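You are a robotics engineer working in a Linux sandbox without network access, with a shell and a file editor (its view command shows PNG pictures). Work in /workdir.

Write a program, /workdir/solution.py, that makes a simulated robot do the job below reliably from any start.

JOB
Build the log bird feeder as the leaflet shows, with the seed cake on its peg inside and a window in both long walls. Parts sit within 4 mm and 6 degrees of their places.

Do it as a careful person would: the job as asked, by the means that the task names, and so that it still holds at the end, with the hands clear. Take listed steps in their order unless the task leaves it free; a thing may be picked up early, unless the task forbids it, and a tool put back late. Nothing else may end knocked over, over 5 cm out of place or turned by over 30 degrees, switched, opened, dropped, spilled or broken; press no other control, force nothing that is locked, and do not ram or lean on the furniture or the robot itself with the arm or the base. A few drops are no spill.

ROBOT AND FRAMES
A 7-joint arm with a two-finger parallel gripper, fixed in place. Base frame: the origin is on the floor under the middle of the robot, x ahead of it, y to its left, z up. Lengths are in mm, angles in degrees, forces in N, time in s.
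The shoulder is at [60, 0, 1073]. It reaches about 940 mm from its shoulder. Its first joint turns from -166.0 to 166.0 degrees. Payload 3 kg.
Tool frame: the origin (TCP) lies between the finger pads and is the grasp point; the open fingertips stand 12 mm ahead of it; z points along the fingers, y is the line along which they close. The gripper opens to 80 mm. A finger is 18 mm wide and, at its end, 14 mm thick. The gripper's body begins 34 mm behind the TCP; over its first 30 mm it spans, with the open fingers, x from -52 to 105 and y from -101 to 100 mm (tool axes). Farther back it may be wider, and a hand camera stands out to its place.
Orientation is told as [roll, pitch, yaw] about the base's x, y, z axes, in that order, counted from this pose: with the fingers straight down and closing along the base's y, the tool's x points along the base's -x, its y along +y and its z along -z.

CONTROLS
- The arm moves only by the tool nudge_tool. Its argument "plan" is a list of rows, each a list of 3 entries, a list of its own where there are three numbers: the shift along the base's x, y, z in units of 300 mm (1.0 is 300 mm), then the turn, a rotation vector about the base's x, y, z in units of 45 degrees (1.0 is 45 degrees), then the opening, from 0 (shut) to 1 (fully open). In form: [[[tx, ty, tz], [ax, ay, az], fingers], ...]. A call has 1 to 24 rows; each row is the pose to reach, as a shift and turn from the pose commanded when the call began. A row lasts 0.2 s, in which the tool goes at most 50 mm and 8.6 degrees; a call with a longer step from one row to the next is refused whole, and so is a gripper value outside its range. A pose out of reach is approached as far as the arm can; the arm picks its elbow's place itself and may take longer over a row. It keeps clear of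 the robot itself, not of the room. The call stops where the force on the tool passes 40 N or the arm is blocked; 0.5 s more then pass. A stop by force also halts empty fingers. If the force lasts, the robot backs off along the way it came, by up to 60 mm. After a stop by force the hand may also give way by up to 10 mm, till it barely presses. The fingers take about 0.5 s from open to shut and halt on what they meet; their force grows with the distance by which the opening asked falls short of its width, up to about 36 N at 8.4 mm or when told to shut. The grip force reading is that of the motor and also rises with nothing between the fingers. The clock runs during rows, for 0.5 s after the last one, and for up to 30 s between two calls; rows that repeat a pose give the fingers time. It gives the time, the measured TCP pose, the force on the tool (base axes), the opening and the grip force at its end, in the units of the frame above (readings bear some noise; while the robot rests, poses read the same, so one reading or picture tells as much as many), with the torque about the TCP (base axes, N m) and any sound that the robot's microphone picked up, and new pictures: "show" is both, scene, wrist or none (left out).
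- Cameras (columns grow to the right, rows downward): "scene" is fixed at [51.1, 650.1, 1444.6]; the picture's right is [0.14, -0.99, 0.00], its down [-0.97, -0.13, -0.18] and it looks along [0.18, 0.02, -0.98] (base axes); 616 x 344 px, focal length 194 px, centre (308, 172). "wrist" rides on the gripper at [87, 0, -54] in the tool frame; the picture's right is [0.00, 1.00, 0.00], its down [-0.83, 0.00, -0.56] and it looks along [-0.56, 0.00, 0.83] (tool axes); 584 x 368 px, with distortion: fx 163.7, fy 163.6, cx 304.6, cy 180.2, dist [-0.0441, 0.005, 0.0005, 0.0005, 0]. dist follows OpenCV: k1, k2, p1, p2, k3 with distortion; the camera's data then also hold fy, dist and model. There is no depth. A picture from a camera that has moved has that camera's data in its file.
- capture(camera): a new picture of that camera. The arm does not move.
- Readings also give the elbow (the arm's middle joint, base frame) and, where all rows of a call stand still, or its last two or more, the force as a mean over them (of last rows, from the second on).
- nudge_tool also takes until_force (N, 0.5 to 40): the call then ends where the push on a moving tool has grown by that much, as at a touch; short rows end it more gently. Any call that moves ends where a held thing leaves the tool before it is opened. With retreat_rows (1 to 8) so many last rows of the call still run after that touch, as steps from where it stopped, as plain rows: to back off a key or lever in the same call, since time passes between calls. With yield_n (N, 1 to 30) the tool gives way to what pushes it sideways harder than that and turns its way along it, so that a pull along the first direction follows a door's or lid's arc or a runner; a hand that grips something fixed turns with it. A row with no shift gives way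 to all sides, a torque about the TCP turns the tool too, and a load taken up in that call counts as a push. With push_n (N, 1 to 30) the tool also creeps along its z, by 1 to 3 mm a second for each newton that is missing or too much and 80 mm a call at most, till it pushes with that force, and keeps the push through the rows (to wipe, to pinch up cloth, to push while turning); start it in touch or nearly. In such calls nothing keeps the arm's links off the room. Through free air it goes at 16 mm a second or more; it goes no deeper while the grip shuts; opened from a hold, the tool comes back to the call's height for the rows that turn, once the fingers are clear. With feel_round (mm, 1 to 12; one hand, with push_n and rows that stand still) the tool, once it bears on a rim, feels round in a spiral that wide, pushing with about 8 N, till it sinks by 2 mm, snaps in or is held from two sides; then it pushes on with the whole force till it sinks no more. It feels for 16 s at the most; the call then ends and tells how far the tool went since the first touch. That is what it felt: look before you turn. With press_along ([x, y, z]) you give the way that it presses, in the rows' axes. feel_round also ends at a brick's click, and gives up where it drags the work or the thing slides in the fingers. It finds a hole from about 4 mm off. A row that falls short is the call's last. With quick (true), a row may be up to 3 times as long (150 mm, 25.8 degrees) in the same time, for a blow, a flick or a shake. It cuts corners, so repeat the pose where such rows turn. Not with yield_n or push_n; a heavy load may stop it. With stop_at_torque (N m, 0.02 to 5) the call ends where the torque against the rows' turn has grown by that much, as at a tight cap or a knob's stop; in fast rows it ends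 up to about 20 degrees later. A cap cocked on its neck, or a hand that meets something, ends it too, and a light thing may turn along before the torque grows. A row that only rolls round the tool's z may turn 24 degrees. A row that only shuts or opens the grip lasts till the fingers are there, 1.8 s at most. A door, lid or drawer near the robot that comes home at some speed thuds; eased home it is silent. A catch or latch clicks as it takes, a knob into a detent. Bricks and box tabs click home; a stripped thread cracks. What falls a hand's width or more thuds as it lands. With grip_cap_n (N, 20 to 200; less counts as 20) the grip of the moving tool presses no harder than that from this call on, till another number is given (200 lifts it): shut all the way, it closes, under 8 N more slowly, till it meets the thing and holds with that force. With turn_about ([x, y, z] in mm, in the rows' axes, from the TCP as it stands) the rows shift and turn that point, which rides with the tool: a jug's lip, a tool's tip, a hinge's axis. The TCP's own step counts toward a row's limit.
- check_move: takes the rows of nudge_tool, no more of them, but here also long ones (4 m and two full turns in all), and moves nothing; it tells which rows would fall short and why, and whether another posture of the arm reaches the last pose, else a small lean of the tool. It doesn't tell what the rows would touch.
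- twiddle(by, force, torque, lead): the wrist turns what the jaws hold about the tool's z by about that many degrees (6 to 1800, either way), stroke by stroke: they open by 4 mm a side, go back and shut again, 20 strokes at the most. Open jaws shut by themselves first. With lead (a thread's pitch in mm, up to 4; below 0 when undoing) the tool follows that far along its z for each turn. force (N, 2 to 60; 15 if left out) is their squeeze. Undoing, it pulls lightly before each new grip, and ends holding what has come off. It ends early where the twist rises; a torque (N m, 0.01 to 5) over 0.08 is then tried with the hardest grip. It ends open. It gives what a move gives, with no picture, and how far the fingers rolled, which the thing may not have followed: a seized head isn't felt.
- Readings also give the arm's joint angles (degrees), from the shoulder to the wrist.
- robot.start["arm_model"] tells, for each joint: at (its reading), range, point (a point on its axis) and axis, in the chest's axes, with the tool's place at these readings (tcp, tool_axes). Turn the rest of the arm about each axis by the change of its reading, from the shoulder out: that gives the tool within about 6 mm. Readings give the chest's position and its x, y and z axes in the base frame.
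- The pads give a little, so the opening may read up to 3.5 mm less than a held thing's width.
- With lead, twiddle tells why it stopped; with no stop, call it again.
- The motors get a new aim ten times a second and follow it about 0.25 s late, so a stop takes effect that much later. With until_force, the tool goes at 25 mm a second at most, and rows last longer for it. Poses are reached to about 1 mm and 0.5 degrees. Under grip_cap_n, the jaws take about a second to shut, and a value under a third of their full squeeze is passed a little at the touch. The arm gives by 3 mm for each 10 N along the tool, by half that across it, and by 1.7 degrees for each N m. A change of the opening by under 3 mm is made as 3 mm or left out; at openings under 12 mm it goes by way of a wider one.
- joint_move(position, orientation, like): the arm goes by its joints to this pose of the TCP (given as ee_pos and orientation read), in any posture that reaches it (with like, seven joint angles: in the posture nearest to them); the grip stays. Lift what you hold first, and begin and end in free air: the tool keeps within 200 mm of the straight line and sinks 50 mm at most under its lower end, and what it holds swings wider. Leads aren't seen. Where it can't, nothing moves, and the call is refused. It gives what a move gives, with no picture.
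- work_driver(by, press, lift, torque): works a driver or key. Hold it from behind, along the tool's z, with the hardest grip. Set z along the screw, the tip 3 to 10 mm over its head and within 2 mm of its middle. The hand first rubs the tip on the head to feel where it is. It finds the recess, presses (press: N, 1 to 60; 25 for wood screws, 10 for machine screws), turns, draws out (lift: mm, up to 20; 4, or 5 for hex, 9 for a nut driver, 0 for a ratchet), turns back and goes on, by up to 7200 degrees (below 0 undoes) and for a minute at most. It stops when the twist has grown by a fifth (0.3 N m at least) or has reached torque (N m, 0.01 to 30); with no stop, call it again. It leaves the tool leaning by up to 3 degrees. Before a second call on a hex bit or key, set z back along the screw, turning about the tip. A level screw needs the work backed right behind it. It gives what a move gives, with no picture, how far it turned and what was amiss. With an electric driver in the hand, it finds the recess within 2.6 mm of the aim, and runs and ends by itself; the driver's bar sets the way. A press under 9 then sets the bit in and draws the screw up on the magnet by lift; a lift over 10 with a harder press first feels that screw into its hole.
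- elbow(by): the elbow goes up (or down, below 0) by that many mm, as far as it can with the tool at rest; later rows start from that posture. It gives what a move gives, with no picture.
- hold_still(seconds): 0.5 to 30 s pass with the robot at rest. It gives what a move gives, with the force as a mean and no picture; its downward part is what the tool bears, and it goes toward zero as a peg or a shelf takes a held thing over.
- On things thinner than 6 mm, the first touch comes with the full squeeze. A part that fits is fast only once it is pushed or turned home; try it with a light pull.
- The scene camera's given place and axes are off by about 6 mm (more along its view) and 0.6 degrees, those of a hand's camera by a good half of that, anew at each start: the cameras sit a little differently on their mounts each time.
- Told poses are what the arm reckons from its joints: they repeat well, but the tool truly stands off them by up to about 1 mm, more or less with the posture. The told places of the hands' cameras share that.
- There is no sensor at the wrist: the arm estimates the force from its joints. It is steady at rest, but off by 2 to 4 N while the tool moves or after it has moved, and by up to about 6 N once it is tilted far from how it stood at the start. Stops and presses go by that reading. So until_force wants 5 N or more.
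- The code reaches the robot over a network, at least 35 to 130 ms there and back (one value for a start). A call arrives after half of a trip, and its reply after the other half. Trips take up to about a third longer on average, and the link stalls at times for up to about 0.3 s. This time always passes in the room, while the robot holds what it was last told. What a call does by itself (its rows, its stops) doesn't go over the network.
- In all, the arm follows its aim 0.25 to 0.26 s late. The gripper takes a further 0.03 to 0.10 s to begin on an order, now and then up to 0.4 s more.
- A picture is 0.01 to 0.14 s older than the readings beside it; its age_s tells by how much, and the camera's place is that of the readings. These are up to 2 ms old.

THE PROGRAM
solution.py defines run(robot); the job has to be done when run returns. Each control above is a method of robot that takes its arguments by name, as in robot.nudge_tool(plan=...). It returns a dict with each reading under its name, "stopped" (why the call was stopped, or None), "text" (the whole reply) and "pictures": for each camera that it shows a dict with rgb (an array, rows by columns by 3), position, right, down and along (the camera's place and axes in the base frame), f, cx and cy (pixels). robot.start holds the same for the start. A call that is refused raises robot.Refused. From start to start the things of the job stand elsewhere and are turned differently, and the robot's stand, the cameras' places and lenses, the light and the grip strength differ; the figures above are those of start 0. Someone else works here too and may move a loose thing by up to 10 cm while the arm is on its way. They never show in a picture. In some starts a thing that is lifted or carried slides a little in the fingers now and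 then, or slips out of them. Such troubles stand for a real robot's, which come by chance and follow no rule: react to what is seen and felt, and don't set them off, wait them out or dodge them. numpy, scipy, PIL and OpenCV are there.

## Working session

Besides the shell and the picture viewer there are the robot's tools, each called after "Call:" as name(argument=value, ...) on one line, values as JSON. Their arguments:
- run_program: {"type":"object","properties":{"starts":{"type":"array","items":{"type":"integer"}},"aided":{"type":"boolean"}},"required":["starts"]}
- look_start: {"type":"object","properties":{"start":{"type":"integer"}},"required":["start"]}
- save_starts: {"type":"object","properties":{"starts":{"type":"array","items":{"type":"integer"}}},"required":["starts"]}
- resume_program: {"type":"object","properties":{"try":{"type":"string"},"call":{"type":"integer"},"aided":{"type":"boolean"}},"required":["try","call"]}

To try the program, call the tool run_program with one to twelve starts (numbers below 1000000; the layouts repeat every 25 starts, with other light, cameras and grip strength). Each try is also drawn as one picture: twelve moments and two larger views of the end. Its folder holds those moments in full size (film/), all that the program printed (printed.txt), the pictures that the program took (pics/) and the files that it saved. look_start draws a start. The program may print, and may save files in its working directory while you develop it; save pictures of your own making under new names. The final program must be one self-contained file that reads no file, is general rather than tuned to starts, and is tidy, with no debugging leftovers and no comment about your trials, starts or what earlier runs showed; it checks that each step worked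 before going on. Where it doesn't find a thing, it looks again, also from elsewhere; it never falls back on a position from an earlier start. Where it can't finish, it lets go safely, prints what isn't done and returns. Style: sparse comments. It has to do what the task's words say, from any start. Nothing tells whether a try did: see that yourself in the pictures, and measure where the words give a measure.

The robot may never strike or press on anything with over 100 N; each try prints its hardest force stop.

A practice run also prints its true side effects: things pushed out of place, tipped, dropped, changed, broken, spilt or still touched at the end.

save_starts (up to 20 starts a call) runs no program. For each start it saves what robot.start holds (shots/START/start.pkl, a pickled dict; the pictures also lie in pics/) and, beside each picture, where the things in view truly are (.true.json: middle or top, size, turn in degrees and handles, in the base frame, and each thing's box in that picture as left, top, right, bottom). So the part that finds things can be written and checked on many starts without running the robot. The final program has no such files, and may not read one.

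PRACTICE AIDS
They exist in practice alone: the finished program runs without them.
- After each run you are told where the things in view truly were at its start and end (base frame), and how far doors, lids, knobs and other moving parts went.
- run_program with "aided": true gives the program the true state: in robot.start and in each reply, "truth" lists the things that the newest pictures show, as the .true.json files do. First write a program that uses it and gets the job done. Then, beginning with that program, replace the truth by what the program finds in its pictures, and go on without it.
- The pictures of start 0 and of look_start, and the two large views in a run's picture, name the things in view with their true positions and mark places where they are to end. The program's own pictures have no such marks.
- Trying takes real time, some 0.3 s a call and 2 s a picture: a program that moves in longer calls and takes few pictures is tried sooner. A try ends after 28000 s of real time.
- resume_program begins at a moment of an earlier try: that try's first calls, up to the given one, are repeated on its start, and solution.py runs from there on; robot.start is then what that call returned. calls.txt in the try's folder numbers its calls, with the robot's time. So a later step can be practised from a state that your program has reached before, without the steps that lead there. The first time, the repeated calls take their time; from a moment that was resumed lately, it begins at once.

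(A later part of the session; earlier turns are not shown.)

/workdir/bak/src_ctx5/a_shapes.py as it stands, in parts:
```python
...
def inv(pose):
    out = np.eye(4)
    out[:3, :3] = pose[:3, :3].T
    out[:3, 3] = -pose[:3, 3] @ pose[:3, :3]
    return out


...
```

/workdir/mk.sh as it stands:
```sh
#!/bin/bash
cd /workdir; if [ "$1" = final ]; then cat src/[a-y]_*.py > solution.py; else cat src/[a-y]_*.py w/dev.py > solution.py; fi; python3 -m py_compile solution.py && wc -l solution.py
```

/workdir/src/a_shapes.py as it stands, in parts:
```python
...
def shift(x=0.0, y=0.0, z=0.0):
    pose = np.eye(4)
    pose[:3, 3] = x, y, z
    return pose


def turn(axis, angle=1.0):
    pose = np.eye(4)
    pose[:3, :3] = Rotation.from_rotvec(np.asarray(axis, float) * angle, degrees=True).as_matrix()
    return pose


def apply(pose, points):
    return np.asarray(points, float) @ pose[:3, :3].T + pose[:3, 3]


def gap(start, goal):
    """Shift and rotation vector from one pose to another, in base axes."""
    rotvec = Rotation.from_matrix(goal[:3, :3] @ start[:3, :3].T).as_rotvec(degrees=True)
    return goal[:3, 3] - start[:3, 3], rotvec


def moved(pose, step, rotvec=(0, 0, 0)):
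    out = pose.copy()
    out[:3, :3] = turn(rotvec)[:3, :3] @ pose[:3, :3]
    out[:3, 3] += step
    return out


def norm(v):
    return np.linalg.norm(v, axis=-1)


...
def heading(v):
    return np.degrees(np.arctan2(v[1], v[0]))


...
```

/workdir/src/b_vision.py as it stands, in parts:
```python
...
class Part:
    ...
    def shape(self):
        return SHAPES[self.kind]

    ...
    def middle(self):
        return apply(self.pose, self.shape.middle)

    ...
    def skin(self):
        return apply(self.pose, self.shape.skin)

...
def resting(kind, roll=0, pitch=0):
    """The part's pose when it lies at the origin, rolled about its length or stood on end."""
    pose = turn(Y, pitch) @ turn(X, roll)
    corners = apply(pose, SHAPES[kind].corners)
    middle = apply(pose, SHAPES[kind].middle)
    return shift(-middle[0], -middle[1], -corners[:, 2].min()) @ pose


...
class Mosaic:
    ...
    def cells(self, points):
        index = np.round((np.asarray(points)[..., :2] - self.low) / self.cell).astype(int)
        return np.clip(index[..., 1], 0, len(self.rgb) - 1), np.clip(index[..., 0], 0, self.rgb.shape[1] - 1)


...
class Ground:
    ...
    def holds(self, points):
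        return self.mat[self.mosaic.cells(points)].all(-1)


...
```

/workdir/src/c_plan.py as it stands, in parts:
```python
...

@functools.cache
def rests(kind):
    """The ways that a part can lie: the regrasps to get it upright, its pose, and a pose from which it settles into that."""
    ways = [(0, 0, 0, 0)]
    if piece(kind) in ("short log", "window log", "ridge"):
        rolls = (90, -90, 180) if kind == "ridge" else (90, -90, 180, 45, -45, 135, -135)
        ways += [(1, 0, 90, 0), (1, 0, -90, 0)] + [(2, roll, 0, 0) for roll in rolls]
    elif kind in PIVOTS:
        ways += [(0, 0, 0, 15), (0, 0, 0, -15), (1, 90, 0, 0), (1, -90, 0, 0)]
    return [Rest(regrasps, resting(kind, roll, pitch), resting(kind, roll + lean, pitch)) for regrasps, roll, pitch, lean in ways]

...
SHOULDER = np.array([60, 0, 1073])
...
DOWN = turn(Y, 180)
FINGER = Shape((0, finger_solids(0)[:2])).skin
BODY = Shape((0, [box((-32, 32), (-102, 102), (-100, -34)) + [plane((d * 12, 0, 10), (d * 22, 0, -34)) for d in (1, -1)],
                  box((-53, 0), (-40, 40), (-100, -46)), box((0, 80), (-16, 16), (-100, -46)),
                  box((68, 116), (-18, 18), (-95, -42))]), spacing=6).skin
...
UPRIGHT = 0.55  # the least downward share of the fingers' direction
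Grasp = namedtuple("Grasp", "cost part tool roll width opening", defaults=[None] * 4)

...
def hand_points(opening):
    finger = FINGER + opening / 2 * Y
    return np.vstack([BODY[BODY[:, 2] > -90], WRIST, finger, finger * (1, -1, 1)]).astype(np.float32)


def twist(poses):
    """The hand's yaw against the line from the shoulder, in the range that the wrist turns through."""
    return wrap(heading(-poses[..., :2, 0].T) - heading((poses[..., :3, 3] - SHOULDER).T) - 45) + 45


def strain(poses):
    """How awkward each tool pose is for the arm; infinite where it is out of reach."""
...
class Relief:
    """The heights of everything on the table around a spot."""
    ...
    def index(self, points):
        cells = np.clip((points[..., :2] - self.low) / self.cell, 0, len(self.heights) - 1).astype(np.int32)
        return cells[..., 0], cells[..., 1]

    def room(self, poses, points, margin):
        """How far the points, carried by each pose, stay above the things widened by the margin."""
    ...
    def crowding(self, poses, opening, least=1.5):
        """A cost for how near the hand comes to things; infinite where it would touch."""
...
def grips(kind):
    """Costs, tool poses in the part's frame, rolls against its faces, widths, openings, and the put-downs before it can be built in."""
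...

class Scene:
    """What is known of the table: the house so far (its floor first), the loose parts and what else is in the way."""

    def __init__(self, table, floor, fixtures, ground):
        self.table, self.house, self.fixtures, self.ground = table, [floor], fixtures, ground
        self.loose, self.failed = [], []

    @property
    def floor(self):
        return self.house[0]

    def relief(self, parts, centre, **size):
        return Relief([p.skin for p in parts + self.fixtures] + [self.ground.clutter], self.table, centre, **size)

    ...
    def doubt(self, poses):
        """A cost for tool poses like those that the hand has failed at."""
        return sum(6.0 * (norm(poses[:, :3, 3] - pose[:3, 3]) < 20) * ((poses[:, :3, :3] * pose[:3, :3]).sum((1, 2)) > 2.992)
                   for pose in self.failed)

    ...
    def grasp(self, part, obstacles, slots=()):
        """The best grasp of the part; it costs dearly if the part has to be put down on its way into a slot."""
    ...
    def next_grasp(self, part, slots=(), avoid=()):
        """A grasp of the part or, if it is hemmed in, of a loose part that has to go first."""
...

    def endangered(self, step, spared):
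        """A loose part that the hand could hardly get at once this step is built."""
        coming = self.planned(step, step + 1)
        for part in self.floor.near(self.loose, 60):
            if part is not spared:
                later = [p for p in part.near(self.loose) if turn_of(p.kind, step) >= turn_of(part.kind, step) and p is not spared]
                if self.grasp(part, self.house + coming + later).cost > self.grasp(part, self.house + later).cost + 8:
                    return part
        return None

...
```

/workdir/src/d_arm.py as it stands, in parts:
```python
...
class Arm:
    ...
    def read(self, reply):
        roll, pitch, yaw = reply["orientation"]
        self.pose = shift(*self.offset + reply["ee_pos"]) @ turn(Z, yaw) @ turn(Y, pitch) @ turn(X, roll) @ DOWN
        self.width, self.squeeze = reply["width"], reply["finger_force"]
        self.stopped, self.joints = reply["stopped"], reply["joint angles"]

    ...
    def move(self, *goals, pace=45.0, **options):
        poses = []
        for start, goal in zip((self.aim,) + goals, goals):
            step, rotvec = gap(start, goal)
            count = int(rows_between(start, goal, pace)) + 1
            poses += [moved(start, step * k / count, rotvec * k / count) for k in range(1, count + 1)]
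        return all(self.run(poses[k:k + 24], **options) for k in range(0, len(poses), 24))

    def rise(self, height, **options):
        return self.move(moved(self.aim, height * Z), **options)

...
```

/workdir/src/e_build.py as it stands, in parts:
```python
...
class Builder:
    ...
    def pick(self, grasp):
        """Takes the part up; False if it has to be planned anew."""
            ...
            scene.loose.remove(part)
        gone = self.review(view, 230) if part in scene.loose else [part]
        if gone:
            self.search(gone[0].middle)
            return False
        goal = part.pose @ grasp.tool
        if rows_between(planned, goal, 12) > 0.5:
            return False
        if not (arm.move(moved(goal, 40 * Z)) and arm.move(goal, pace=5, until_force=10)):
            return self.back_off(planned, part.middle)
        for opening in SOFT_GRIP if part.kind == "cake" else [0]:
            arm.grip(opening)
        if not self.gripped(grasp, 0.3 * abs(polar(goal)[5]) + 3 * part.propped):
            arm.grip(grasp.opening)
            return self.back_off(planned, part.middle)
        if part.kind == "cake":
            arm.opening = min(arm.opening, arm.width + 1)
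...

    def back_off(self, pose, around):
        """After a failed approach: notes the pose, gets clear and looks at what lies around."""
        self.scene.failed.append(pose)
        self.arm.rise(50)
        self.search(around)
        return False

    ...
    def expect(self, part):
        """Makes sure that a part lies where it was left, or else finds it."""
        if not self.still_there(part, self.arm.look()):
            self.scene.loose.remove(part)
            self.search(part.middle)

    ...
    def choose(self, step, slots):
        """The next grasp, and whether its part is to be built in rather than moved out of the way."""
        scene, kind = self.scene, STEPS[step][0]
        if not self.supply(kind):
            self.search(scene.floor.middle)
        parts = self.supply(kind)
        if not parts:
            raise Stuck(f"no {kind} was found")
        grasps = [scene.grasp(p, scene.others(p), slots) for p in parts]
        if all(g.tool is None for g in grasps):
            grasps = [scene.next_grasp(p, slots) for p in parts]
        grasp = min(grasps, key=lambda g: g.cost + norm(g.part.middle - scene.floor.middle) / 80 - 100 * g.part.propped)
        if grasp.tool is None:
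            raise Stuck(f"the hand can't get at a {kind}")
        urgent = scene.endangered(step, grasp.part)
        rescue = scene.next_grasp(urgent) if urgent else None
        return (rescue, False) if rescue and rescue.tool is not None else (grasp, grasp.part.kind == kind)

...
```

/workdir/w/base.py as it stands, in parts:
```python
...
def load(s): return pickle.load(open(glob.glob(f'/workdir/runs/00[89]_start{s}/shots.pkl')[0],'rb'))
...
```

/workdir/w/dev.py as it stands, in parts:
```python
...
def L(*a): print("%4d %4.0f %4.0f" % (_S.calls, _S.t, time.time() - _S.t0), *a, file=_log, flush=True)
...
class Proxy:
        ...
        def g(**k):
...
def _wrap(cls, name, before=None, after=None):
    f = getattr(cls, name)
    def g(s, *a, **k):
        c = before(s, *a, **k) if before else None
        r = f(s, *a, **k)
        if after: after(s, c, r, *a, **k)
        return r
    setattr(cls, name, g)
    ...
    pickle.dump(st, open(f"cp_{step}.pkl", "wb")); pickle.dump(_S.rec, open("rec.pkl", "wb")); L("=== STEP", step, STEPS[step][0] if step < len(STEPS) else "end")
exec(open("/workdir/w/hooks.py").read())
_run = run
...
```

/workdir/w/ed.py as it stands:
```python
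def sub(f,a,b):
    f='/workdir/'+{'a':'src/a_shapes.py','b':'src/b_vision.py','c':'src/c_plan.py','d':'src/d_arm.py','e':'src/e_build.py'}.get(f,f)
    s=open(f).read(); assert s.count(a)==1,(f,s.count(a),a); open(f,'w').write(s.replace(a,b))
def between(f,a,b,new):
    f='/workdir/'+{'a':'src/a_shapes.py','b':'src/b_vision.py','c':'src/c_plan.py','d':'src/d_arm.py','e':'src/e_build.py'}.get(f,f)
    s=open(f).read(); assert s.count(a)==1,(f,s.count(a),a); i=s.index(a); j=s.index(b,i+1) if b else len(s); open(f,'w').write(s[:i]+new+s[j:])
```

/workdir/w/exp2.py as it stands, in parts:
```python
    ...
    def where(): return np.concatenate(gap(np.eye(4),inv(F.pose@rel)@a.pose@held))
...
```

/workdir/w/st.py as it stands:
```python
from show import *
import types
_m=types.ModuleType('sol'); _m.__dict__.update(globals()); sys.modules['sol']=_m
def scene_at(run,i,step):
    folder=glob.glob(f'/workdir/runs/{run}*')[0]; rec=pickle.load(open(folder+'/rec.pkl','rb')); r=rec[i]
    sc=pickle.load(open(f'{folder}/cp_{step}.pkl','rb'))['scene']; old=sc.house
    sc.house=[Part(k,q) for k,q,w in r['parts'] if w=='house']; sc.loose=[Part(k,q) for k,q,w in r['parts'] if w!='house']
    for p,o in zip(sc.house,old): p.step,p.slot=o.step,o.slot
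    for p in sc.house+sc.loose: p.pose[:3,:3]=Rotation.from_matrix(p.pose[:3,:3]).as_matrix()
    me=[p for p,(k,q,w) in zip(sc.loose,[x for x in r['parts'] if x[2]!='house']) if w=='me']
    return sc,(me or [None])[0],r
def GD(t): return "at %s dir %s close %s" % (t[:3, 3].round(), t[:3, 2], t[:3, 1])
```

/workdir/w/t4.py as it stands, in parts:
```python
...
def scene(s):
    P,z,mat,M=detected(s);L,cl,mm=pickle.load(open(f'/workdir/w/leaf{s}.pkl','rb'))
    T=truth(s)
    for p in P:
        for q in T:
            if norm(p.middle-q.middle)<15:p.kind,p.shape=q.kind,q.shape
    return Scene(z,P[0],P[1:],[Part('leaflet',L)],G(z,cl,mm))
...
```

```bash
cd /workdir/w && cp -r ../src ../bak/src_ctx8 && cat > e1.py <<'EOF'
from ed import *
sub('c','''Grasp = namedtuple("Grasp", "cost part tool roll width opening", defaults=[None] * 4)''','''Grasp = namedtuple("Grasp", "cost part tool roll width opening slide", defaults=[None] * 5)''')
sub('c','''    def endangered(self, step, spared):''','''    def drag(self, part):
        """A touch of the shut fingers on a part that can't be grasped, and the slide that takes it to where it can."""
        others, best, hand = self.others(part), Grasp(np.inf, part), hand_points(0)
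        around, itself = self.relief(others, part.middle), Relief([part.skin], self.table, part.middle, 200)
        touches, costs = [], []
        for tilt, share in itertools.product((0, 20, 40), (0, 0.4, -0.4, 0.75, -0.75)):
            for towards, yaw in itertools.product(range(0, 360, 30 if tilt else 360), range(0, 360, 30)):
                pose = turn(Z, towards) @ turn(Y, tilt) @ turn(Z, yaw) @ DOWN
                tip = apply(pose, hand[hand[:, 2] > 11])
                spot = part.middle + share * part.shape.high[0] * part.pose[:3, 0]
                touches.append(moved(pose, spot - tip[tip[:, 2] < tip[:, 2].min() + 1].mean(0)))
                costs.append(tilt / 10 + 4 * abs(share))
        touches = np.array(touches)
        touches[:, 2, 3] -= itself.room(touches, hand, 0)
        costs += around.crowding(touches, 0) + self.doubt(touches) + np.where(itself.room(touches, BODY, 2) > 3, 0, np.inf)
        order = np.argsort(costs)[:min(np.isfinite(costs).sum(), 40)]
        touches, costs, outline = touches[order], costs[order], part.skin[::20] * (1, 1, 0) + (self.table + 1) * Z
        lying = shift(*part.middle[:2], self.table) @ turn(Z, heading(part.pose[:, 0])) @ resting(part.kind) if part.propped else part.pose
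        for length, angle in itertools.product((50, 90, 130), range(0, 360, 20)) if len(order) else ():
            slide = length * turn(Z, angle)[:3, 0]
            way = np.array([shift(*share * slide) for share in (0.35, 0.7, 1)])
            if self.ground.holds(outline + slide) and around.room(way, outline, 0).min() > 0 and around.room(way[2:], outline, 8)[0] > 0:
                total = costs + length / 15 + np.max([around.crowding(step @ touches, 0) for step in way], axis=0)
                if total.min() < best.cost:
                    total += self.grasp(Part(part.kind, moved(lying, slide)), others).cost
                if total.min() < best.cost:
                    best = Grasp(total.min(), part, inv(part.pose) @ touches[total.argmin()], opening=0, slide=slide)
        return best

    def endangered(self, step, spared):''')
sub('e','''        if not (arm.move(moved(goal, 40 * Z)) and arm.move(goal, pace=5, until_force=10)):''','''        if grasp.slide is not None:
            return self.drag(part, goal, grasp.slide)
        if not (arm.move(moved(goal, 40 * Z)) and arm.move(goal, pace=5, until_force=10)):''')
sub('e','''    def back_off(self, pose, around):''','''    def drag(self, part, touch, slide):
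        """Slides a part along under the fingertips."""
        arm = self.arm
        if arm.move(moved(touch, 8 * Z), pace=5, until_force=10):
            arm.move(moved(touch, -8 * Z), pace=2, until_force=6)
            pressed = moved(arm.aim, -2 * Z)
            arm.move(pressed, moved(pressed, slide), pace=8)
        arm.rise(60)
        self.scene.failed.append(touch)
        part.pose = moved(part.pose, slide)
        self.expect(part)

    def back_off(self, pose, around):''')
sub('e','''            grasps = [scene.next_grasp(p, slots) for p in parts]
''','''            grasps = [scene.next_grasp(p, slots) for p in parts]
        if all(g.tool is None for g in grasps):
            grasps = [scene.drag(p) for p in parts]
''')
EOF
python3 e1.py && cat >> hooks.py <<'EOF'
_wrap(Builder, "drag", lambda b, p, t, s: (L("  DRAG", p.kind, p.middle, s, GD(t)), p.pose)[1], lambda b, c, r, p, t, s: L("  DRAGGED", gap(c, p.pose), p in b.scene.loose))
EOF
cat base.py | head -30; ls -d ../runs/03[14]_* | tr '\n' ' '; ls ../runs/037_start324/*.pkl
cat > t9.py <<'EOF'
from st import *
import time
Part.doubtful=False
def tell(sc,p):
    t=time.time(); g=sc.drag(p); print(p.kind,p.middle.round(),'r%.0f'%norm(p.middle[:2]-SHOULDER[:2]),'grasp',sc.grasp(p,sc.others(p)).cost,'drag %.1f'%g.cost,g.slide, g.tool is not None and GD(p.pose@g.tool),'%.0fs'%(time.time()-t))
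sc,p,r=scene_at('037_start324',-1,2); tell(sc,p)
for f in glob.glob('/workdir/runs/034_start209/cp_0.pkl'):
    sc=pickle.load(open(f,'rb'))['scene']
    for p in sc.loose:
        if p.kind=='roof half': tell(sc,p)
sc,p,r=scene_at('034_start201',-1,7); print(r['tag']); tell(sc,p)
EOF
OMP_NUM_THREADS=1 python3 t9.py
```

```text
import json,time,glob,pickle,os
exec(''.join(open(f).read() for f in sorted(glob.glob('/workdir/src/[a-y]_*.py'))))
np.set_printoptions(precision=2,suppress=True,linewidth=200)
def tool(r): return shift(*r['ee_pos'])@turn(Z,r['orientation'][2])@turn(Y,r['orientation'][1])@turn(X,r['orientation'][0])@turn(Y,180)
def truth(s):
    th={}
    for c in ['scene','wrist']:
        f=f'/workdir/shots/{s}/pics/000_{c}.true.json'
        if os.path.exists(f):
            for t in json.load(open(f))['things']: th[(t['name'],tuple(t['centre']))]=t
    out=[]
    for t in th.values():
        k={'feeder floor':'floor','seed cake':'cake'}.get(t['name'],t['name']);P=shift(*t['centre'][:2],740)@turn(Z,t['yaw'])
        if k=='floor':P=P@shift(0,15,0)
        if k=='roof half':P=P@turn(Z,-90)
        if k=='window log':k='notch-down log' if t['tilt']>90 else 'notch-up log'
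        out.append(Part(k,P))
    return out
def load(s): return pickle.load(open(glob.glob(f'/workdir/runs/00[89]_start{s}/shots.pkl')[0],'rb'))
def sheet(ims,nc,fn):
    ims=list(ims)
    while len(ims)%nc: ims.append(np.zeros_like(ims[0]))
    cv2.imwrite(fn,np.vstack([np.hstack(ims[i:i+nc]) for i in range(0,len(ims),nc)])[:,:,::-1])
def overlay(v,parts,k=2,crop=(0,300,100,510),col=(0,255,255)):
    a,b,c,d=crop;im=cv2.resize((v.image[a:b,c:d]//64).astype(np.uint8),None,fx=k,fy=k,interpolation=cv2.INTER_CUBIC)
    for p in parts:
        for u in v.project(apply(p.pose,p.shape.points[visible_edges(p,v,parts)])):
            cv2.circle(im,(int(round((u[0]-c+.5)*k-.5)),int(round((u[1]-a+.5)*k-.5))),1 if k>2 else 0,col,-1)
    return im
def detected(s):
../runs/031_start152 ../runs/031_start153 ../runs/031_start155 ../runs/031_start156 ../runs/031_start157 ../runs/031_start159 ../runs/031_start161 ../runs/031_start162 ../runs/031_start165 ../runs/031_start166 ../runs/031_start169 ../runs/031_start171 ../runs/034_start201 ../runs/034_start203 ../runs/034_start204 ../runs/034_start206 ../runs/034_start208 ../runs/034_start209 ../runs/034_start210 ../runs/034_start214 ../runs/034_start220 ../runs/034_start222 ../runs/034_start223 ../runs/034_start224 ../runs/037_start324/cp_0.pkl
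../runs/037_start324/cp_1.pkl
../runs/037_start324/cp_2.pkl
../runs/037_start324/rec.pkl
../runs/037_start324/replies.pkl
../runs/037_start324/spot_1.pkl
notch-up log [396. 783. 750.] r852 grasp inf drag 148.0 [-25.  -43.3   0. ] at [394. 783. 773.] dir [ 0.56  0.32 -0.77] close [ 0.5  -0.87 -0.  ] 5s
roof half [871. 301. 750.] r866 grasp inf drag 16.9 [-84.57 -30.78   0.  ] at [875. 309. 769.] dir [ 0.64 -0.   -0.77] close [-0.38 -0.87 -0.32] 1s
roof half [637. 338. 750.] r669 grasp 1.3333333333333335 drag 4.7 [50.  0.  0.] at [637. 338. 772.] dir [ 0. -0. -1.] close [0. 1. 0.] 1s
seated
gable [607. -31. 842.] r548 grasp 0.0 drag inf None False 4s
```

```bash
cd /workdir/w && cat > exp_drag.py <<'EOF'
def _build(b):
    arm, scene = b.arm, b.scene
    for kind in ("roof half", "short log", "gable", "notch-up log", "ridge", "perch"):
        L("#### TEST", kind)
        p = max((p for p in scene.loose if p.kind == kind), key=lambda p: norm(p.middle[:2] - SHOULDER[:2]))
        g = scene.drag(p)
        if g.tool is None: L("#### NO DRAG"); continue
        b.pick(g)
Builder.build = _build
EOF
echo "skip=037,034 exp=exp_drag.py" > ../dev.txt; cd .. && ./mk.sh; cd w; python3 show.py 034_start201 | tr '|' '\n' | tail -22 | tr '\n' '|'; tail -12 ../runs/034_start201/log.txt | cut -c1-200
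```

```text
1878 solution.py
 47 there short l | 48 held short l | 49 slot short l | 50 slot  | 51 seated short l | 52 there short l | 53 held short l | 54 slot short l | 55 slot  | 56 seated short l | 57 there perch | 58 held perch | 59 slot perch | 60 slot  | 61 seated perch | 62 there gable | 63 spot gable | 64 there gable | 65 held gable | 66 slot gable | 67 slot  | 68 seated gable| 249  451  881   there True gable 0.58 [ 0.09 -0.18  0.   -0.    0.   -0.02]
 252  456  886   grip 17.5 37.8
 255  460  895   held 0.56 [ 0.23 -0.49 -0.71 -0.26 -0.27 -0.09] w 17.5
 255  460  895   house True [-0.22 -0.15 -0.1  -0.    0.   -0.08]
 255  460  895   slot [-0.07 -0.15  0.   -0.    0.   -0.11]
 256  461  897   insert from [ 0.42 -0.13  8.78  0.04  0.03 -0.18]
 257  463  900      down [-0.09 -0.12 -0.82  0.04 -0.17 -0.18] [-0.9, -0.7, 1.5]
 257  463  900   inserted
 261  466  909   house True [-0.01  0.   -0.38 -0.    0.    0.04]
 261  466  909   slot [ 0.07  0.09  0.    0.   -0.   -0.14]
 261  466  909   seated 0.59 [-0.11 -0.3   0.    0.   -0.   -0.05]
 262  470  912 END pics 70
```

Call:
run_program(starts=[209,303])

```text
start 209: the program ran to its end; ended at 113 s after 57 calls; force stops 2, the hardest at 40 N; side effects: none; picture: runs/038_start209/film.png
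truly, at the start (base frame, mm): 
truly, at the end (base frame, mm): 
The bird feeder is built.
real 148 s, 17 pictures

start 303: the program ran to its end; ended at 117 s after 64 calls; force stops 0; side effects: none; picture: runs/038_start303/film.png
truly, at the start (base frame, mm): feeder floor middle [530.0, 122.0, 758.0], turned 90.0 degrees; seed cake middle [664.0, -88.0, 752.0], turned -11.0 degrees; short log middle [215.0, 404.0, 752.0], turned 51.0 degrees; short log middle [216.0, 333.0, 752.0], turned 48.0 degrees; window log middle [381.0, 658.0, 752.0], turned 68.0 degrees; window log middle [413.0, 543.0, 752.0], turned 62.0 degrees; short log middle [129.0, 424.0, 752.0], turned 30.0 degrees; short log middle [282.0, 268.0, 752.0], turned 18.0 degrees; window log middle [404.0, 429.0, 752.0], turned 51.0 degrees; window log middle [434.0, 397.0, 752.0], turned 45.0 degrees; short log middle [345.0, 215.0, 752.0], turned 48.0 degrees; short log middle [378.0, 195.0, 752.0], turned 45.0 degrees; gable middle [471.0, 384.0, 764.0], turned 43.0 degrees; roof half middle [748.0, 32.0, 750.0], turned -34.0 degrees; gable middle [671.0, 277.0, 764.0], turned -42.0 degrees; roof half middle [945.0, -9.0, 750.0], turned -50.0 degrees
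truly, at the end (base frame, mm): feeder floor middle [530.0, 122.0, 758.0], turned 90.0 degrees; seed cake middle [664.0, -88.0, 752.0], turned -11.0 degrees; short log middle [151.0, 376.0, 752.0], turned 50.0 degrees; short log middle [216.0, 333.0, 752.0], turned 48.0 degrees; window log middle [337.0, 658.0, 752.0], turned 60.0 degrees; window log middle [413.0, 543.0, 752.0], turned 62.0 degrees; short log middle [129.0, 424.0, 752.0], turned 30.0 degrees; short log middle [282.0, 268.0, 752.0], turned 18.0 degrees; window log middle [404.0, 429.0, 752.0], turned 51.0 degrees; window log middle [434.0, 397.0, 752.0], turned 45.0 degrees; short log middle [345.0, 215.0, 752.0], turned 48.0 degrees; short log middle [378.0, 195.0, 752.0], turned 45.0 degrees; gable middle [471.0, 384.0, 764.0], turned 43.0 degrees; roof half middle [748.0, 32.0, 750.0], turned -34.0 degrees; gable middle [648.0, 319.0, 764.0], turned -42.0 degrees; roof half middle [946.0, -9.0, 750.0], turned -50.0 degrees
The bird feeder is built.
real 155 s, 21 pictures
```

```bash
cd /workdir/runs && for d in 038_*; do echo $d; grep -E 'TEST|DRAG|STOP|SEARCH|there|Error' $d/log.txt | cut -c1-190; done
```

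```text
038_start209
   4    4    6 #### TEST roof half
   7   12   17   there True roof half 0.68 [-0.12 -0.47  0.   -0.   -0.   -0.17]
   7   12   17   DRAG roof half [870.98 301.49 750.32] [-84.57 -30.78   0.  ] at [874. 309. 769.] dir [ 0.64 -0.   -0.77] close [-0.39 -0.86 -0.32]
  12   21   32   there False roof half 0.68 [ 0.  0.  0. -0.  0.  0.]
  12   21   32   SEARCH [('roof half', 1)] [786.4  270.71 750.32]
  15   28   41   SEARCHED [('roof half', array([872., 302., 750.]), 0.8, array([ 0., -0.,  1.]), False)] missing []
  15   28   41   DRAGGED (array([-84.57, -30.78,   0.  ]), array([0., 0., 0.])) False
  15   28   41 #### TEST short log
  17   36   55   there True short log 0.68 [ 0.   -0.22 -0.    0.    0.    0.01]
  17   36   55   DRAG short log [173.28 824.6  752.62] [-68.94 -57.85   0.  ] at [173. 828. 779.] dir [-0.    0.34 -0.94] close [-1. -0.  0.]
  22   45   70   there True short log 0.81 [ 1.25  0.52 -0.    0.    0.    0.07]
  22   45   70   DRAGGED (array([-67.84, -57.07,  -0.  ]), array([0.  , 0.  , 0.07])) True
  22   45   70 #### TEST gable
  24   51   78   there True gable 0.50 [ 0.27 -0.44  0.   -0.   -0.   -0.13]
  24   51   78   DRAG gable [357.32 585.84 765.16] [38.3  32.14  0.  ] at [357. 586. 802.] dir [ 0. -0. -1.] close [-0.5   0.87 -0.  ]
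  29   59   86   there True gable 0.49 [-1.75  0.6  -0.   -0.   -0.    0.2 ]
  29   59   86   DRAGGED (array([36.7 , 31.22, -0.  ]), array([-0. , -0. ,  0.2])) True
  29   59   86 #### TEST notch-up log
  31   67   95   there True notch-up log 0.59 [ 0.79 -0.04 -0.    0.   -0.   -0.09]
  31   67   95   DRAG notch-up log [217.17 769.   752.62] [-38.3  -32.14   0.  ] at [194. 745. 775.] dir [-0.  0. -1.] close [ 0.5  -0.87 -0.  ]
  36   75  102   there False notch-up log 0.59 [-0.  0.  0.  0. -0.  0.]
  36   75  102   SEARCH [('notch-up log', 1)] [178.87 736.86 752.62]
  38   79  108   SEARCHED [('notch-up log', array([184., 741., 753.]), 0.73, array([-0.,  0.,  1.]), False)] missing []
  38   79  108   DRAGGED (array([-38.3 , -32.14,   0.  ]), array([0., 0., 0.])) False
  38   79  108 #### TEST ridge
  40   90  120   there True ridge 0.82 [ 0.47 -0.11 -0.   -0.   -0.   -0.02]
  40   90  120   DRAG ridge [469.18 191.53 760.42] [ 8.68 49.24  0.  ] at [469. 192. 792.] dir [ 0.  0. -1.] close [0. 1. 0.]
  43   96  124 STOP stopped in row 3: the force on the tool passed its limit at 40 N (the readings are from after the stop); the commanded pose is now the measured one [469.1, 196.0, 792.3] 
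  45   97  126   there False ridge 0.82 [-0.  0.  0. -0.  0.  0.]
  45   97  126   SEARCH [('ridge', 1)] [477.87 240.77 760.42]
  47   98  129   SEARCHED [('ridge', array([470., 193., 760.]), 0.86, array([-0., -0.,  1.]), False)] missing []
  47   98  129   DRAGGED (array([ 8.68, 49.24,  0.  ]), array([0., 0., 0.])) False
  47   98  129 #### TEST perch
  49  102  135   there True perch 0.69 [ 0.13 -0.13  0.   -0.    0.    0.06]
  49  102  135   DRAG perch [540.75 209.8  758.07] [50.  0.  0.] at [541. 210. 781.] dir [ 0. -0. -1.] close [-0.  1. -0.]
  52  108  141 STOP stopped in row 5: the force on the tool passed its limit at 40 N (the readings are from after the stop); the commanded pose is now the measured one [555.2, 212.6, 784.8] 
  54  110  144   there False perch 0.69 [ 0.  0. -0. -0. -0.  0.]
  54  110  144   SEARCH [('perch', 1)] [590.75 209.8  758.07]
  56  111  146   SEARCHED [('perch', array([546., 211., 758.]), 0.68, array([0., 0., 1.]), False)] missing []
  56  111  146   DRAGGED (array([50.,  0.,  0.]), array([0., 0., 0.])) False
038_start303
   4    3    5 #### TEST roof half
   6    8   12   there True roof half 0.80 [ 0.74 -0.83 -0.   -0.   -0.   -0.01]
   6    8   12   DRAG roof half [943.97  -7.86 750.37] [-46.98  17.1    0.  ] at [900. -47. 774.] dir [ 0.34 -0.   -0.94] close [ 0.  1. -0.]
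  11   16   25   there False roof half 0.80 [ 0.  0.  0.  0.  0. -0.]
  11   16   25   SEARCH [('roof half', 1)] [896.99   9.24 750.37]
  13   17   28   SEARCHED [('roof half', array([945.,  -8., 750.]), 0.73, array([0., 0., 1.]), False)] missing []
  13   17   28   DRAGGED (array([-46.98,  17.1 ,   0.  ]), array([0., 0., 0.])) False
  13   17   28 #### TEST short log
  15   26   44   there True short log 0.65 [ 0.1   0.29 -0.   -0.    0.   -0.06]
  15   26   44   DRAG short log [214.82 405.46 752.67] [38.3  32.14  0.  ] at [215. 405. 777.] dir [ 0. -0. -1.] close [-0.5   0.87 -0.  ]
  20   34   56   there False short log 0.65 [ 0. -0.  0.  0.  0.  0.]
  20   34   56   SEARCH [('short log', 1)] [253.12 437.6  752.67]
  28   45   78   SEARCHED [('short log', array([150., 377., 753.]), 0.67, array([-0.,  0.,  1.]), False)] missing []
  28   45   78   DRAGGED (array([38.3 , 32.14,  0.  ]), array([0., 0., 0.])) False
  28   45   78 #### TEST gable
  30   56   88   there True gable 0.66 [-0.43  0.25  0.   -0.    0.   -0.23]
  30   56   88   DRAG gable [671.18 277.78 765.21] [-25.   43.3   0. ] at [671. 278. 802.] dir [ 0.  0. -1.] close [0. 1. 0.]
  35   64   95   there True gable 0.64 [-2.34 -0.57 -0.   -0.    0.   -0.1 ]
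  35   64   95   DRAGGED (array([-22.89,  42.14,  -0.  ]), array([ 0. , -0. , -0.1])) True
  35   64   95 #### TEST notch-up log
  37   71  104   there True notch-up log 0.69 [ 0.49  0.29 -0.   -0.    0.    0.02]
  37   71  104   DRAG notch-up log [380.38 658.84 752.67] [-50.   0.   0.] at [380. 659. 763.] dir [-0. -0. -1.] close [-0.5   0.87 -0.  ]
  42   79  112   there False notch-up log 0.69 [ 0. -0.  0. -0. -0.  0.]
  42   79  112   SEARCH [('notch-up log', 1)] [330.38 658.84 752.67]
  44   81  115   SEARCHED [('notch-up log', array([337., 659., 753.]), 0.73, array([-0., -0.,  1.]), False)] missing []
  44   81  115   DRAGGED (array([-50.,   0.,   0.]), array([0., 0., 0.])) False
  44   81  115 #### TEST ridge
  47   92  128   there True ridge 0.79 [ 0.01 -0.19 -0.    0.    0.   -0.14]
  47   92  128   DRAG ridge [ 632.81 -139.07  760.47] [-25.   43.3   0. ] at [ 633. -139.  792.] dir [ 0. -0. -1.] close [ 0.  1. -0.]
  52  101  135   there False ridge 0.79 [ 0.  0.  0. -0.  0.  0.]
  52  101  135   SEARCH [('ridge', 1)] [607.81 -95.76 760.47]
  54  102  137   SEARCHED [('ridge', array([ 617., -111.,  760.]), 0.7, array([ 0., -0.,  1.]), False)] missing []
  54  102  137   DRAGGED (array([-25. ,  43.3,   0. ]), array([0., 0., 0.])) False
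  54  102  137 #### TEST perch
  56  106  142   there True perch 0.77 [ 0.34  0.13  0.   -0.   -0.   -0.15]
  56  106  142   DRAG perch [810.87 -97.22 758.12] [-38.3   32.14   0.  ] at [811. -97. 781.] dir [ 0. -0. -1.] close [ 0.  1. -0.]
  61  114  152   there False perch 0.77 [ 0.  0.  0.  0. -0. -0.]
  61  114  152   SEARCH [('perch', 1)] [772.56 -65.08 758.12]
  63  115  154   SEARCHED [('perch', array([792., -84., 749.]), 0.59, array([-0.,  1., -0.]), False)] missing []
  63  115  154   DRAGGED (array([-38.3 ,  32.14,   0.  ]), array([0., 0., 0.])) False
```

```bash
cd /workdir/w && cat > e1.py <<'EOF'
from ed import *
between('c','''    def drag(self, part):''','''    def endangered(self, step, spared):''','''    def push(self, part):
        """Where to set the shut fingers beside a part that can't be grasped, and the slide that takes it to where it can."""
        others, best, yaw = self.others(part), Grasp(np.inf, part), heading(part.pose[:, 0])
        around, itself = self.relief(others, part.middle), Relief([part.skin], self.table, part.middle, 200)
        centre = shift(*part.middle[:2], self.table) @ turn(Z, yaw)
        lying, skin = centre @ resting(part.kind) if part.propped else part.pose, part.skin[::20] + 3 * Z
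        for angle in range(0, 360, 30):
            way, backs = turn(Z, yaw + angle)[:3, 0], np.arange(130, -20, -4)
            poses = np.array([shift(*-back * way) @ centre @ pushing_hands() for back in backs])
            clear = np.array([itself.room(row, hand_points(0)[::4], 3) > 0 for row in poses])
            starts = poses[clear.argmin(0) - 1, np.arange(clear.shape[1])][clear.argmin(0) > 0]
            costs = around.crowding(starts, 0) + self.doubt(starts) + 20 * (1 + starts[:, 2, 2]) + starts[:, 2, 3] / 4 - self.table / 4
            costs += np.where(itself.room(starts, hand_points(0), 2) > 0, 4 * (angle % 90 > 0), np.inf)
            starts, costs = starts[np.argsort(costs)[:40]], np.sort(costs)[:40]
            for length in range(30, 181, 30):
                slide = shift(*length * way)
                costs = np.maximum(costs, around.crowding(slide @ starts, 0))
                if costs.min(initial=np.inf) + length / 15 >= best.cost or around.room(slide[None], skin, 0)[0] < 0 or not self.ground.holds(skin + length * way):
                    break
                total = costs.min() + length / 15 + self.grasp(Part(part.kind, slide @ lying), others).cost
                if total < best.cost:
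                    best = Grasp(total, part, inv(part.pose) @ starts[costs.argmin()], opening=0, slide=length * way)
        return best

''')
sub('c','''class Scene:
''','''@functools.cache
def pushing_hands():
    """Poses of the shut hand, upright and tilted, with the fingertips just over the origin or over a board lying there."""
    hands = [turn(Z, towards) @ turn(Y, tilt) @ turn(Z, yaw) @ DOWN
             for tilt in (0, 20, 40) for towards in range(0, 360, 30 if tilt else 360) for yaw in range(0, 360, 30)]
    return np.array([moved(hand, lift * Z - apply(hand, FINGER * (1, 0, 1))[:, 2].min() * Z) for hand in hands for lift in (2, 9)])


class Scene:
''')
sub('c','''apply(hand, FINGER * (1, 0, 1))[:, 2].min() * Z)''','''apply(hand, hand_points(0))[:, 2].min() * Z)''')
sub('c','''    return np.array([moved(hand, lift * Z - apply(hand, hand_points(0))[:, 2].min() * Z) for hand in hands for lift in (2, 9)])''','''    tips = np.array(list(itertools.product((-9, 9), (-14.5, 14.5), [12])))
    return np.array([moved(hand, (lift - apply(hand, tips)[:, 2].min()) * Z - 12 * hand[:3, 2] * (1, 1, 0)) for hand in hands for lift in (2, 9)])''')
sub('e','''            return self.drag(part, goal, grasp.slide)
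        if not (arm.move(moved(goal, 40 * Z)) and arm.move(goal, pace=5, until_force=10)):
            return self.back_off(planned, part.middle)
''','''XXX''')
sub('e','''        if grasp.slide is not None:
XXX''','''        if not (arm.move(moved(goal, 40 * Z)) and arm.move(goal, pace=5, until_force=10)):
            return self.back_off(planned, part.middle)
        if grasp.slide is not None:
            return self.push(part, grasp.slide)
''')
between('e','''    def drag(self, part, touch, slide):''','''    def back_off(self, pose, around):''','''    def push(self, part, slide):
        """Pushes a part along with the fingertips that stand beside it."""
        arm = self.arm
        self.scene.failed.append(arm.aim)
        arm.move(moved(arm.aim, slide * (1 + 5 / norm(slide))), pace=5, until_force=12)
        clear = moved(arm.aim, -slide * 4 / norm(slide))
        arm.move(clear, moved(clear, 60 * Z), pace=12)
        part.pose = moved(part.pose, slide)
        self.expect(part)

''')
sub('e','scene.drag(p)','scene.push(p)')
sub('w/hooks.py','''_wrap(Builder, "drag", lambda b, p, t, s: (L("  DRAG", p.kind, p.middle, s, GD(t)), p.pose)[1], lambda b, c, r, p, t, s: L("  DRAGGED", gap(c, p.pose), p in b.scene.loose))''','''_wrap(Builder, "push", lambda b, p, s: (L("  DRAG", p.kind, p.middle, s, GD(b.arm.aim)), p.pose)[1], lambda b, c, r, p, s: L("  DRAGGED", gap(c, p.pose), p in b.scene.loose))''')
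sub('w/exp_drag.py','scene.drag','scene.push')
EOF
python3 e1.py; sed -i 's/sc.drag/sc.push/; s/034_start201.,-1,7/034_start201'"'"',63,7/' t9.py; OMP_NUM_THREADS=1 python3 t9.py
```

```text
notch-up log [396. 783. 750.] r852 grasp inf drag 156.2 [-51.92 -30.07   0.  ] at [404. 789. 765.] dir [ 0.56  0.32 -0.77] close [ 0.5  -0.87 -0.  ] 7s
roof half [871. 301. 750.] r866 grasp inf drag inf None False 5s
roof half [637. 338. 750.] r669 grasp 1.3333333333333335 drag 8.6 [15.48 25.7   0.  ] at [589. 257. 762.] dir [ 0.  0. -1.] close [-0.86  0.52  0.  ] 5s
spot
gable [628.  21. 760.] r569 grasp inf drag inf None False 7s
```

```bash
cd /workdir/w && cat > t10.py <<'EOF'
from st import *
import inspect as I
Part.doubtful=False
src=open('/workdir/src/c_plan.py').read(); i=src.index('    def push(self, part):'); j=src.index('    def endangered')
s=src[i:j].replace("            costs = around.crowding(starts, 0) +","            print(angle,way,'starts',len(starts),'reach',np.isfinite(strain(starts)).sum(),'clear',np.isfinite(around.crowding(starts,0)).sum(), 'self',(np.isfinite(around.crowding(starts,0))&(itself.room(starts, hand_points(0), 2) > 0)).sum(), 'minr %.0f'%norm(starts[:,:2,3]-SHOULDER[:2]).min(initial=9999))\n            costs = around.crowding(starts, 0) +").replace("                if costs.min(initial","                if np.isfinite(costs.min(initial=np.inf)) or length>30: print('    ',length,costs.min(),around.room(slide[None], skin, 0)[0],self.ground.holds(skin + length * way),self.grasp(Part(part.kind, slide @ lying), others).cost)\n                if costs.min(initial")
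import textwrap; exec(textwrap.dedent(s))
sc=pickle.load(open('/workdir/runs/034_start209/cp_0.pkl','rb'))['scene']; p=[p for p in sc.loose if p.kind=='roof half'][0]
print(p.pose, heading(p.middle-SHOULDER)); push(sc,p)
sc,p,r=scene_at('034_start201',63,7); print(inv(sc.floor.pose)@p.pose, heading(sc.floor.pose[:,0]),p.propped); push(sc,p)
EOF
OMP_NUM_THREADS=1 python3 t10.py; K=2 C=0,368,0,584 python3 show.py 034_start201 63
```

```text
[[  0.02   1.     0.   871.44]
 [ -1.     0.02  -0.   301.38]
 [ -0.    -0.     1.   740.62]
 [  0.     0.     0.     1.  ]] 20.37557106983784
0 [ 0.02 -1.    0.  ] starts 367 reach 0 clear 0 self 0 minr 871
30 [ 0.51 -0.86  0.  ] starts 367 reach 13 clear 9 self 5 minr 844
     30 16.654128644159016 3.0 False inf
60 [ 0.87 -0.49  0.  ] starts 377 reach 60 clear 54 self 40 minr 790
     30 13.294770769122323 3.0 False inf
90 [1.   0.02 0.  ] starts 377 reach 73 clear 73 self 58 minr 751
     30 9.294770769122323 3.0 False inf
120 [0.86 0.51 0.  ] starts 377 reach 98 clear 98 self 73 minr 742
     30 13.294770769122323 3.0 False inf
150 [0.49 0.87 0.  ] starts 365 reach 97 clear 97 self 64 minr 774
     30 13.294770769122323 3.0 False inf
180 [-0.02  1.    0.  ] starts 367 reach 57 clear 57 self 42 minr 830
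     30 9.05769137261396 3.0 False inf
210 [-0.51  0.86  0.  ] starts 371 reach 3 clear 3 self 3 minr 875
     30 18.369895538933832 3.0 False inf
240 [-0.87  0.49  0.  ] starts 370 reach 0 clear 0 self 0 minr 886
270 [-1.   -0.02  0.  ] starts 360 reach 0 clear 0 self 0 minr 897
300 [-0.86 -0.51  0.  ] starts 368 reach 0 clear 0 self 0 minr 902
330 [-0.49 -0.87  0.  ] starts 373 reach 0 clear 0 self 0 minr 911
[[  0.99   0.06  -0.1   32.08]
 [ -0.11   0.5   -0.86 112.66]
 [ -0.     0.87   0.5    7.24]
 [  0.     0.     0.     1.  ]] 9.843641185457548 False
0 [1.   0.06 0.  ] starts 335 reach 275 clear 22 self 20 minr 442
     30 11.644805407793655 -54.66382 True inf
30 [0.83 0.55 0.  ] starts 332 reach 276 clear 0 self 0 minr 464
60 [0.45 0.89 0.  ] starts 329 reach 274 clear 0 self 0 minr 512
90 [-0.06  1.    0.  ] starts 324 reach 274 clear 0 self 0 minr 564
120 [-0.55  0.83  0.  ] starts 327 reach 283 clear 0 self 0 minr 588
150 [-0.89  0.45  0.  ] starts 333 reach 283 clear 0 self 0 minr 622
180 [-1.   -0.06  0.  ] starts 333 reach 258 clear 14 self 13 minr 655
210 [-0.83 -0.55  0.  ] starts 331 reach 266 clear 53 self 49 minr 612
     30 11.733716339012773 -73.58954 True inf
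240 [-0.45 -0.89  0.  ] starts 340 reach 280 clear 21 self 19 minr 582
     30 15.561582755050893 -71.42566 True inf
270 [ 0.06 -1.    0.  ] starts 352 reach 300 clear 19 self 19 minr 562
     30 11.044770769122323 -63.78119 True inf
300 [ 0.55 -0.83  0.  ] starts 338 reach 287 clear 26 self 26 minr 510
     30 11.561582755050893 -55.66559 True inf
330 [ 0.89 -0.45  0.  ] starts 333 reach 286 clear 71 self 59 minr 459
     30 9.596632542528681 -59.349 True inf
```

View /workdir/w/a.png

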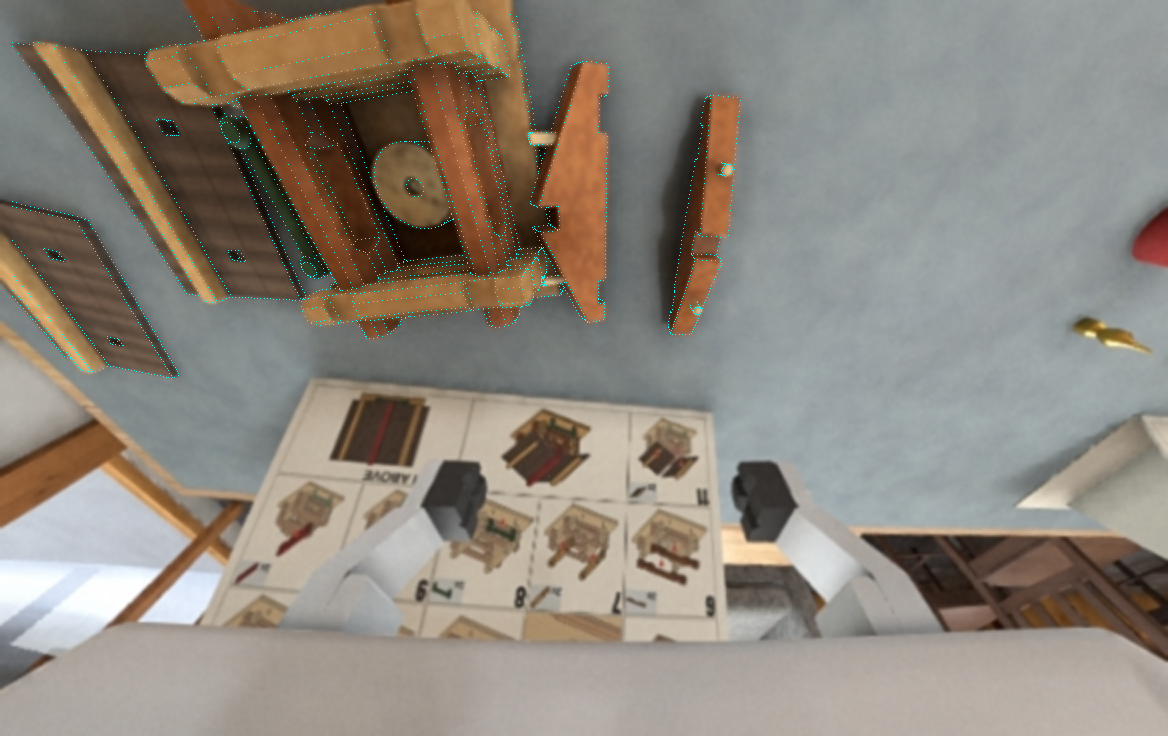

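```bash
cd /workdir/w && cat > t11.py <<'EOF'
from st import *
Part.doubtful=False
def stretch(poses):
    axis = poses[:, :3, 2]
    back = SHOULDER - (poses[:, :3, 3] - 207 * axis)
    along = (back * axis).sum(1)
    return np.hypot(along, norm(back - along[:, None] * axis) - 88)
sc=pickle.load(open('/workdir/runs/034_start209/cp_0.pkl','rb'))['scene']; p=[p for p in sc.loose if p.kind=='roof half'][0]
costs, poses, rolls, widths, openings, detours = grips(p.kind)
s=stretch(p.pose@poses)
for k in np.argsort(s)[:8]: print('%.0f'%s[k],costs[k].round(1),rolls[k],detours[k],GD(poses[k]), strain((p.pose@poses[k])[None]), twist(p.pose@poses[k]))
print(sorted(set(poses[:,0,3].round())), sorted(set(rolls)))
print(sc.ground.holds(p.skin[::20][:,None]).mean())
m=sc.ground.mosaic; im=np.uint8(np.clip(m.rgb,0,255)); im[sc.ground.mat]=im[sc.ground.mat]*0.7+np.array([0,70,0]); 
r,c=m.cells(sc.ground.clutter); im[r,c]=(255,0,0)
cv2.imwrite('a.png',cv2.resize(im[60:,60:][::-1,:,::-1],None,fx=3,fy=3))
EOF
OMP_NUM_THREADS=1 python3 t11.py
```

```text
720 19.4 22 1 at [45. 17. 27.] dir [-0.16  0.37 -0.91] close [-0.07 -0.93 -0.37] [inf] 73.69731690295632
720 19.4 -22 1 at [45. 17. 27.] dir [-0.16  0.37 -0.91] close [0.07 0.93 0.37] [inf] -106.30268309704368
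721 18.1 22 1 at [63. 17. 26.] dir [ 0.    0.37 -0.93] close [ 0.   -0.93 -0.37] [inf] 74.84434707205111
721 18.1 -22 1 at [63. 17. 26.] dir [ 0.    0.37 -0.93] close [-0.    0.93  0.37] [inf] -105.15565292794889
722 16.2 22 1 at [63. 17. 23.] dir [ 0.    0.37 -0.93] close [ 0.   -0.93 -0.37] [inf] 74.8443470547129
722 16.2 -22 1 at [63. 17. 23.] dir [ 0.    0.37 -0.93] close [-0.    0.93  0.37] [inf] -105.1556529452871
722 18.8 -22 1 at [36. 17. 27.] dir [-0.16  0.37 -0.91] close [0.07 0.93 0.37] [inf] -106.87126135655603
722 18.8 22 1 at [36. 17. 27.] dir [-0.16  0.37 -0.91] close [-0.07 -0.93 -0.37] [inf] 73.128738643444
[np.float64(-72.0), np.float64(-63.0), np.float64(-54.0), np.float64(-45.0), np.float64(-36.0), np.float64(-27.0), np.float64(-18.0), np.float64(-9.0), np.float64(0.0), np.float64(9.0), np.float64(18.0), np.float64(27.0), np.float64(36.0), np.float64(45.0), np.float64(54.0), np.float64(63.0), np.float64(72.0)] [np.int64(-22), np.int64(-15), np.int64(-8), np.int64(0), np.int64(8), np.int64(15), np.int64(22)]
0.828125
```

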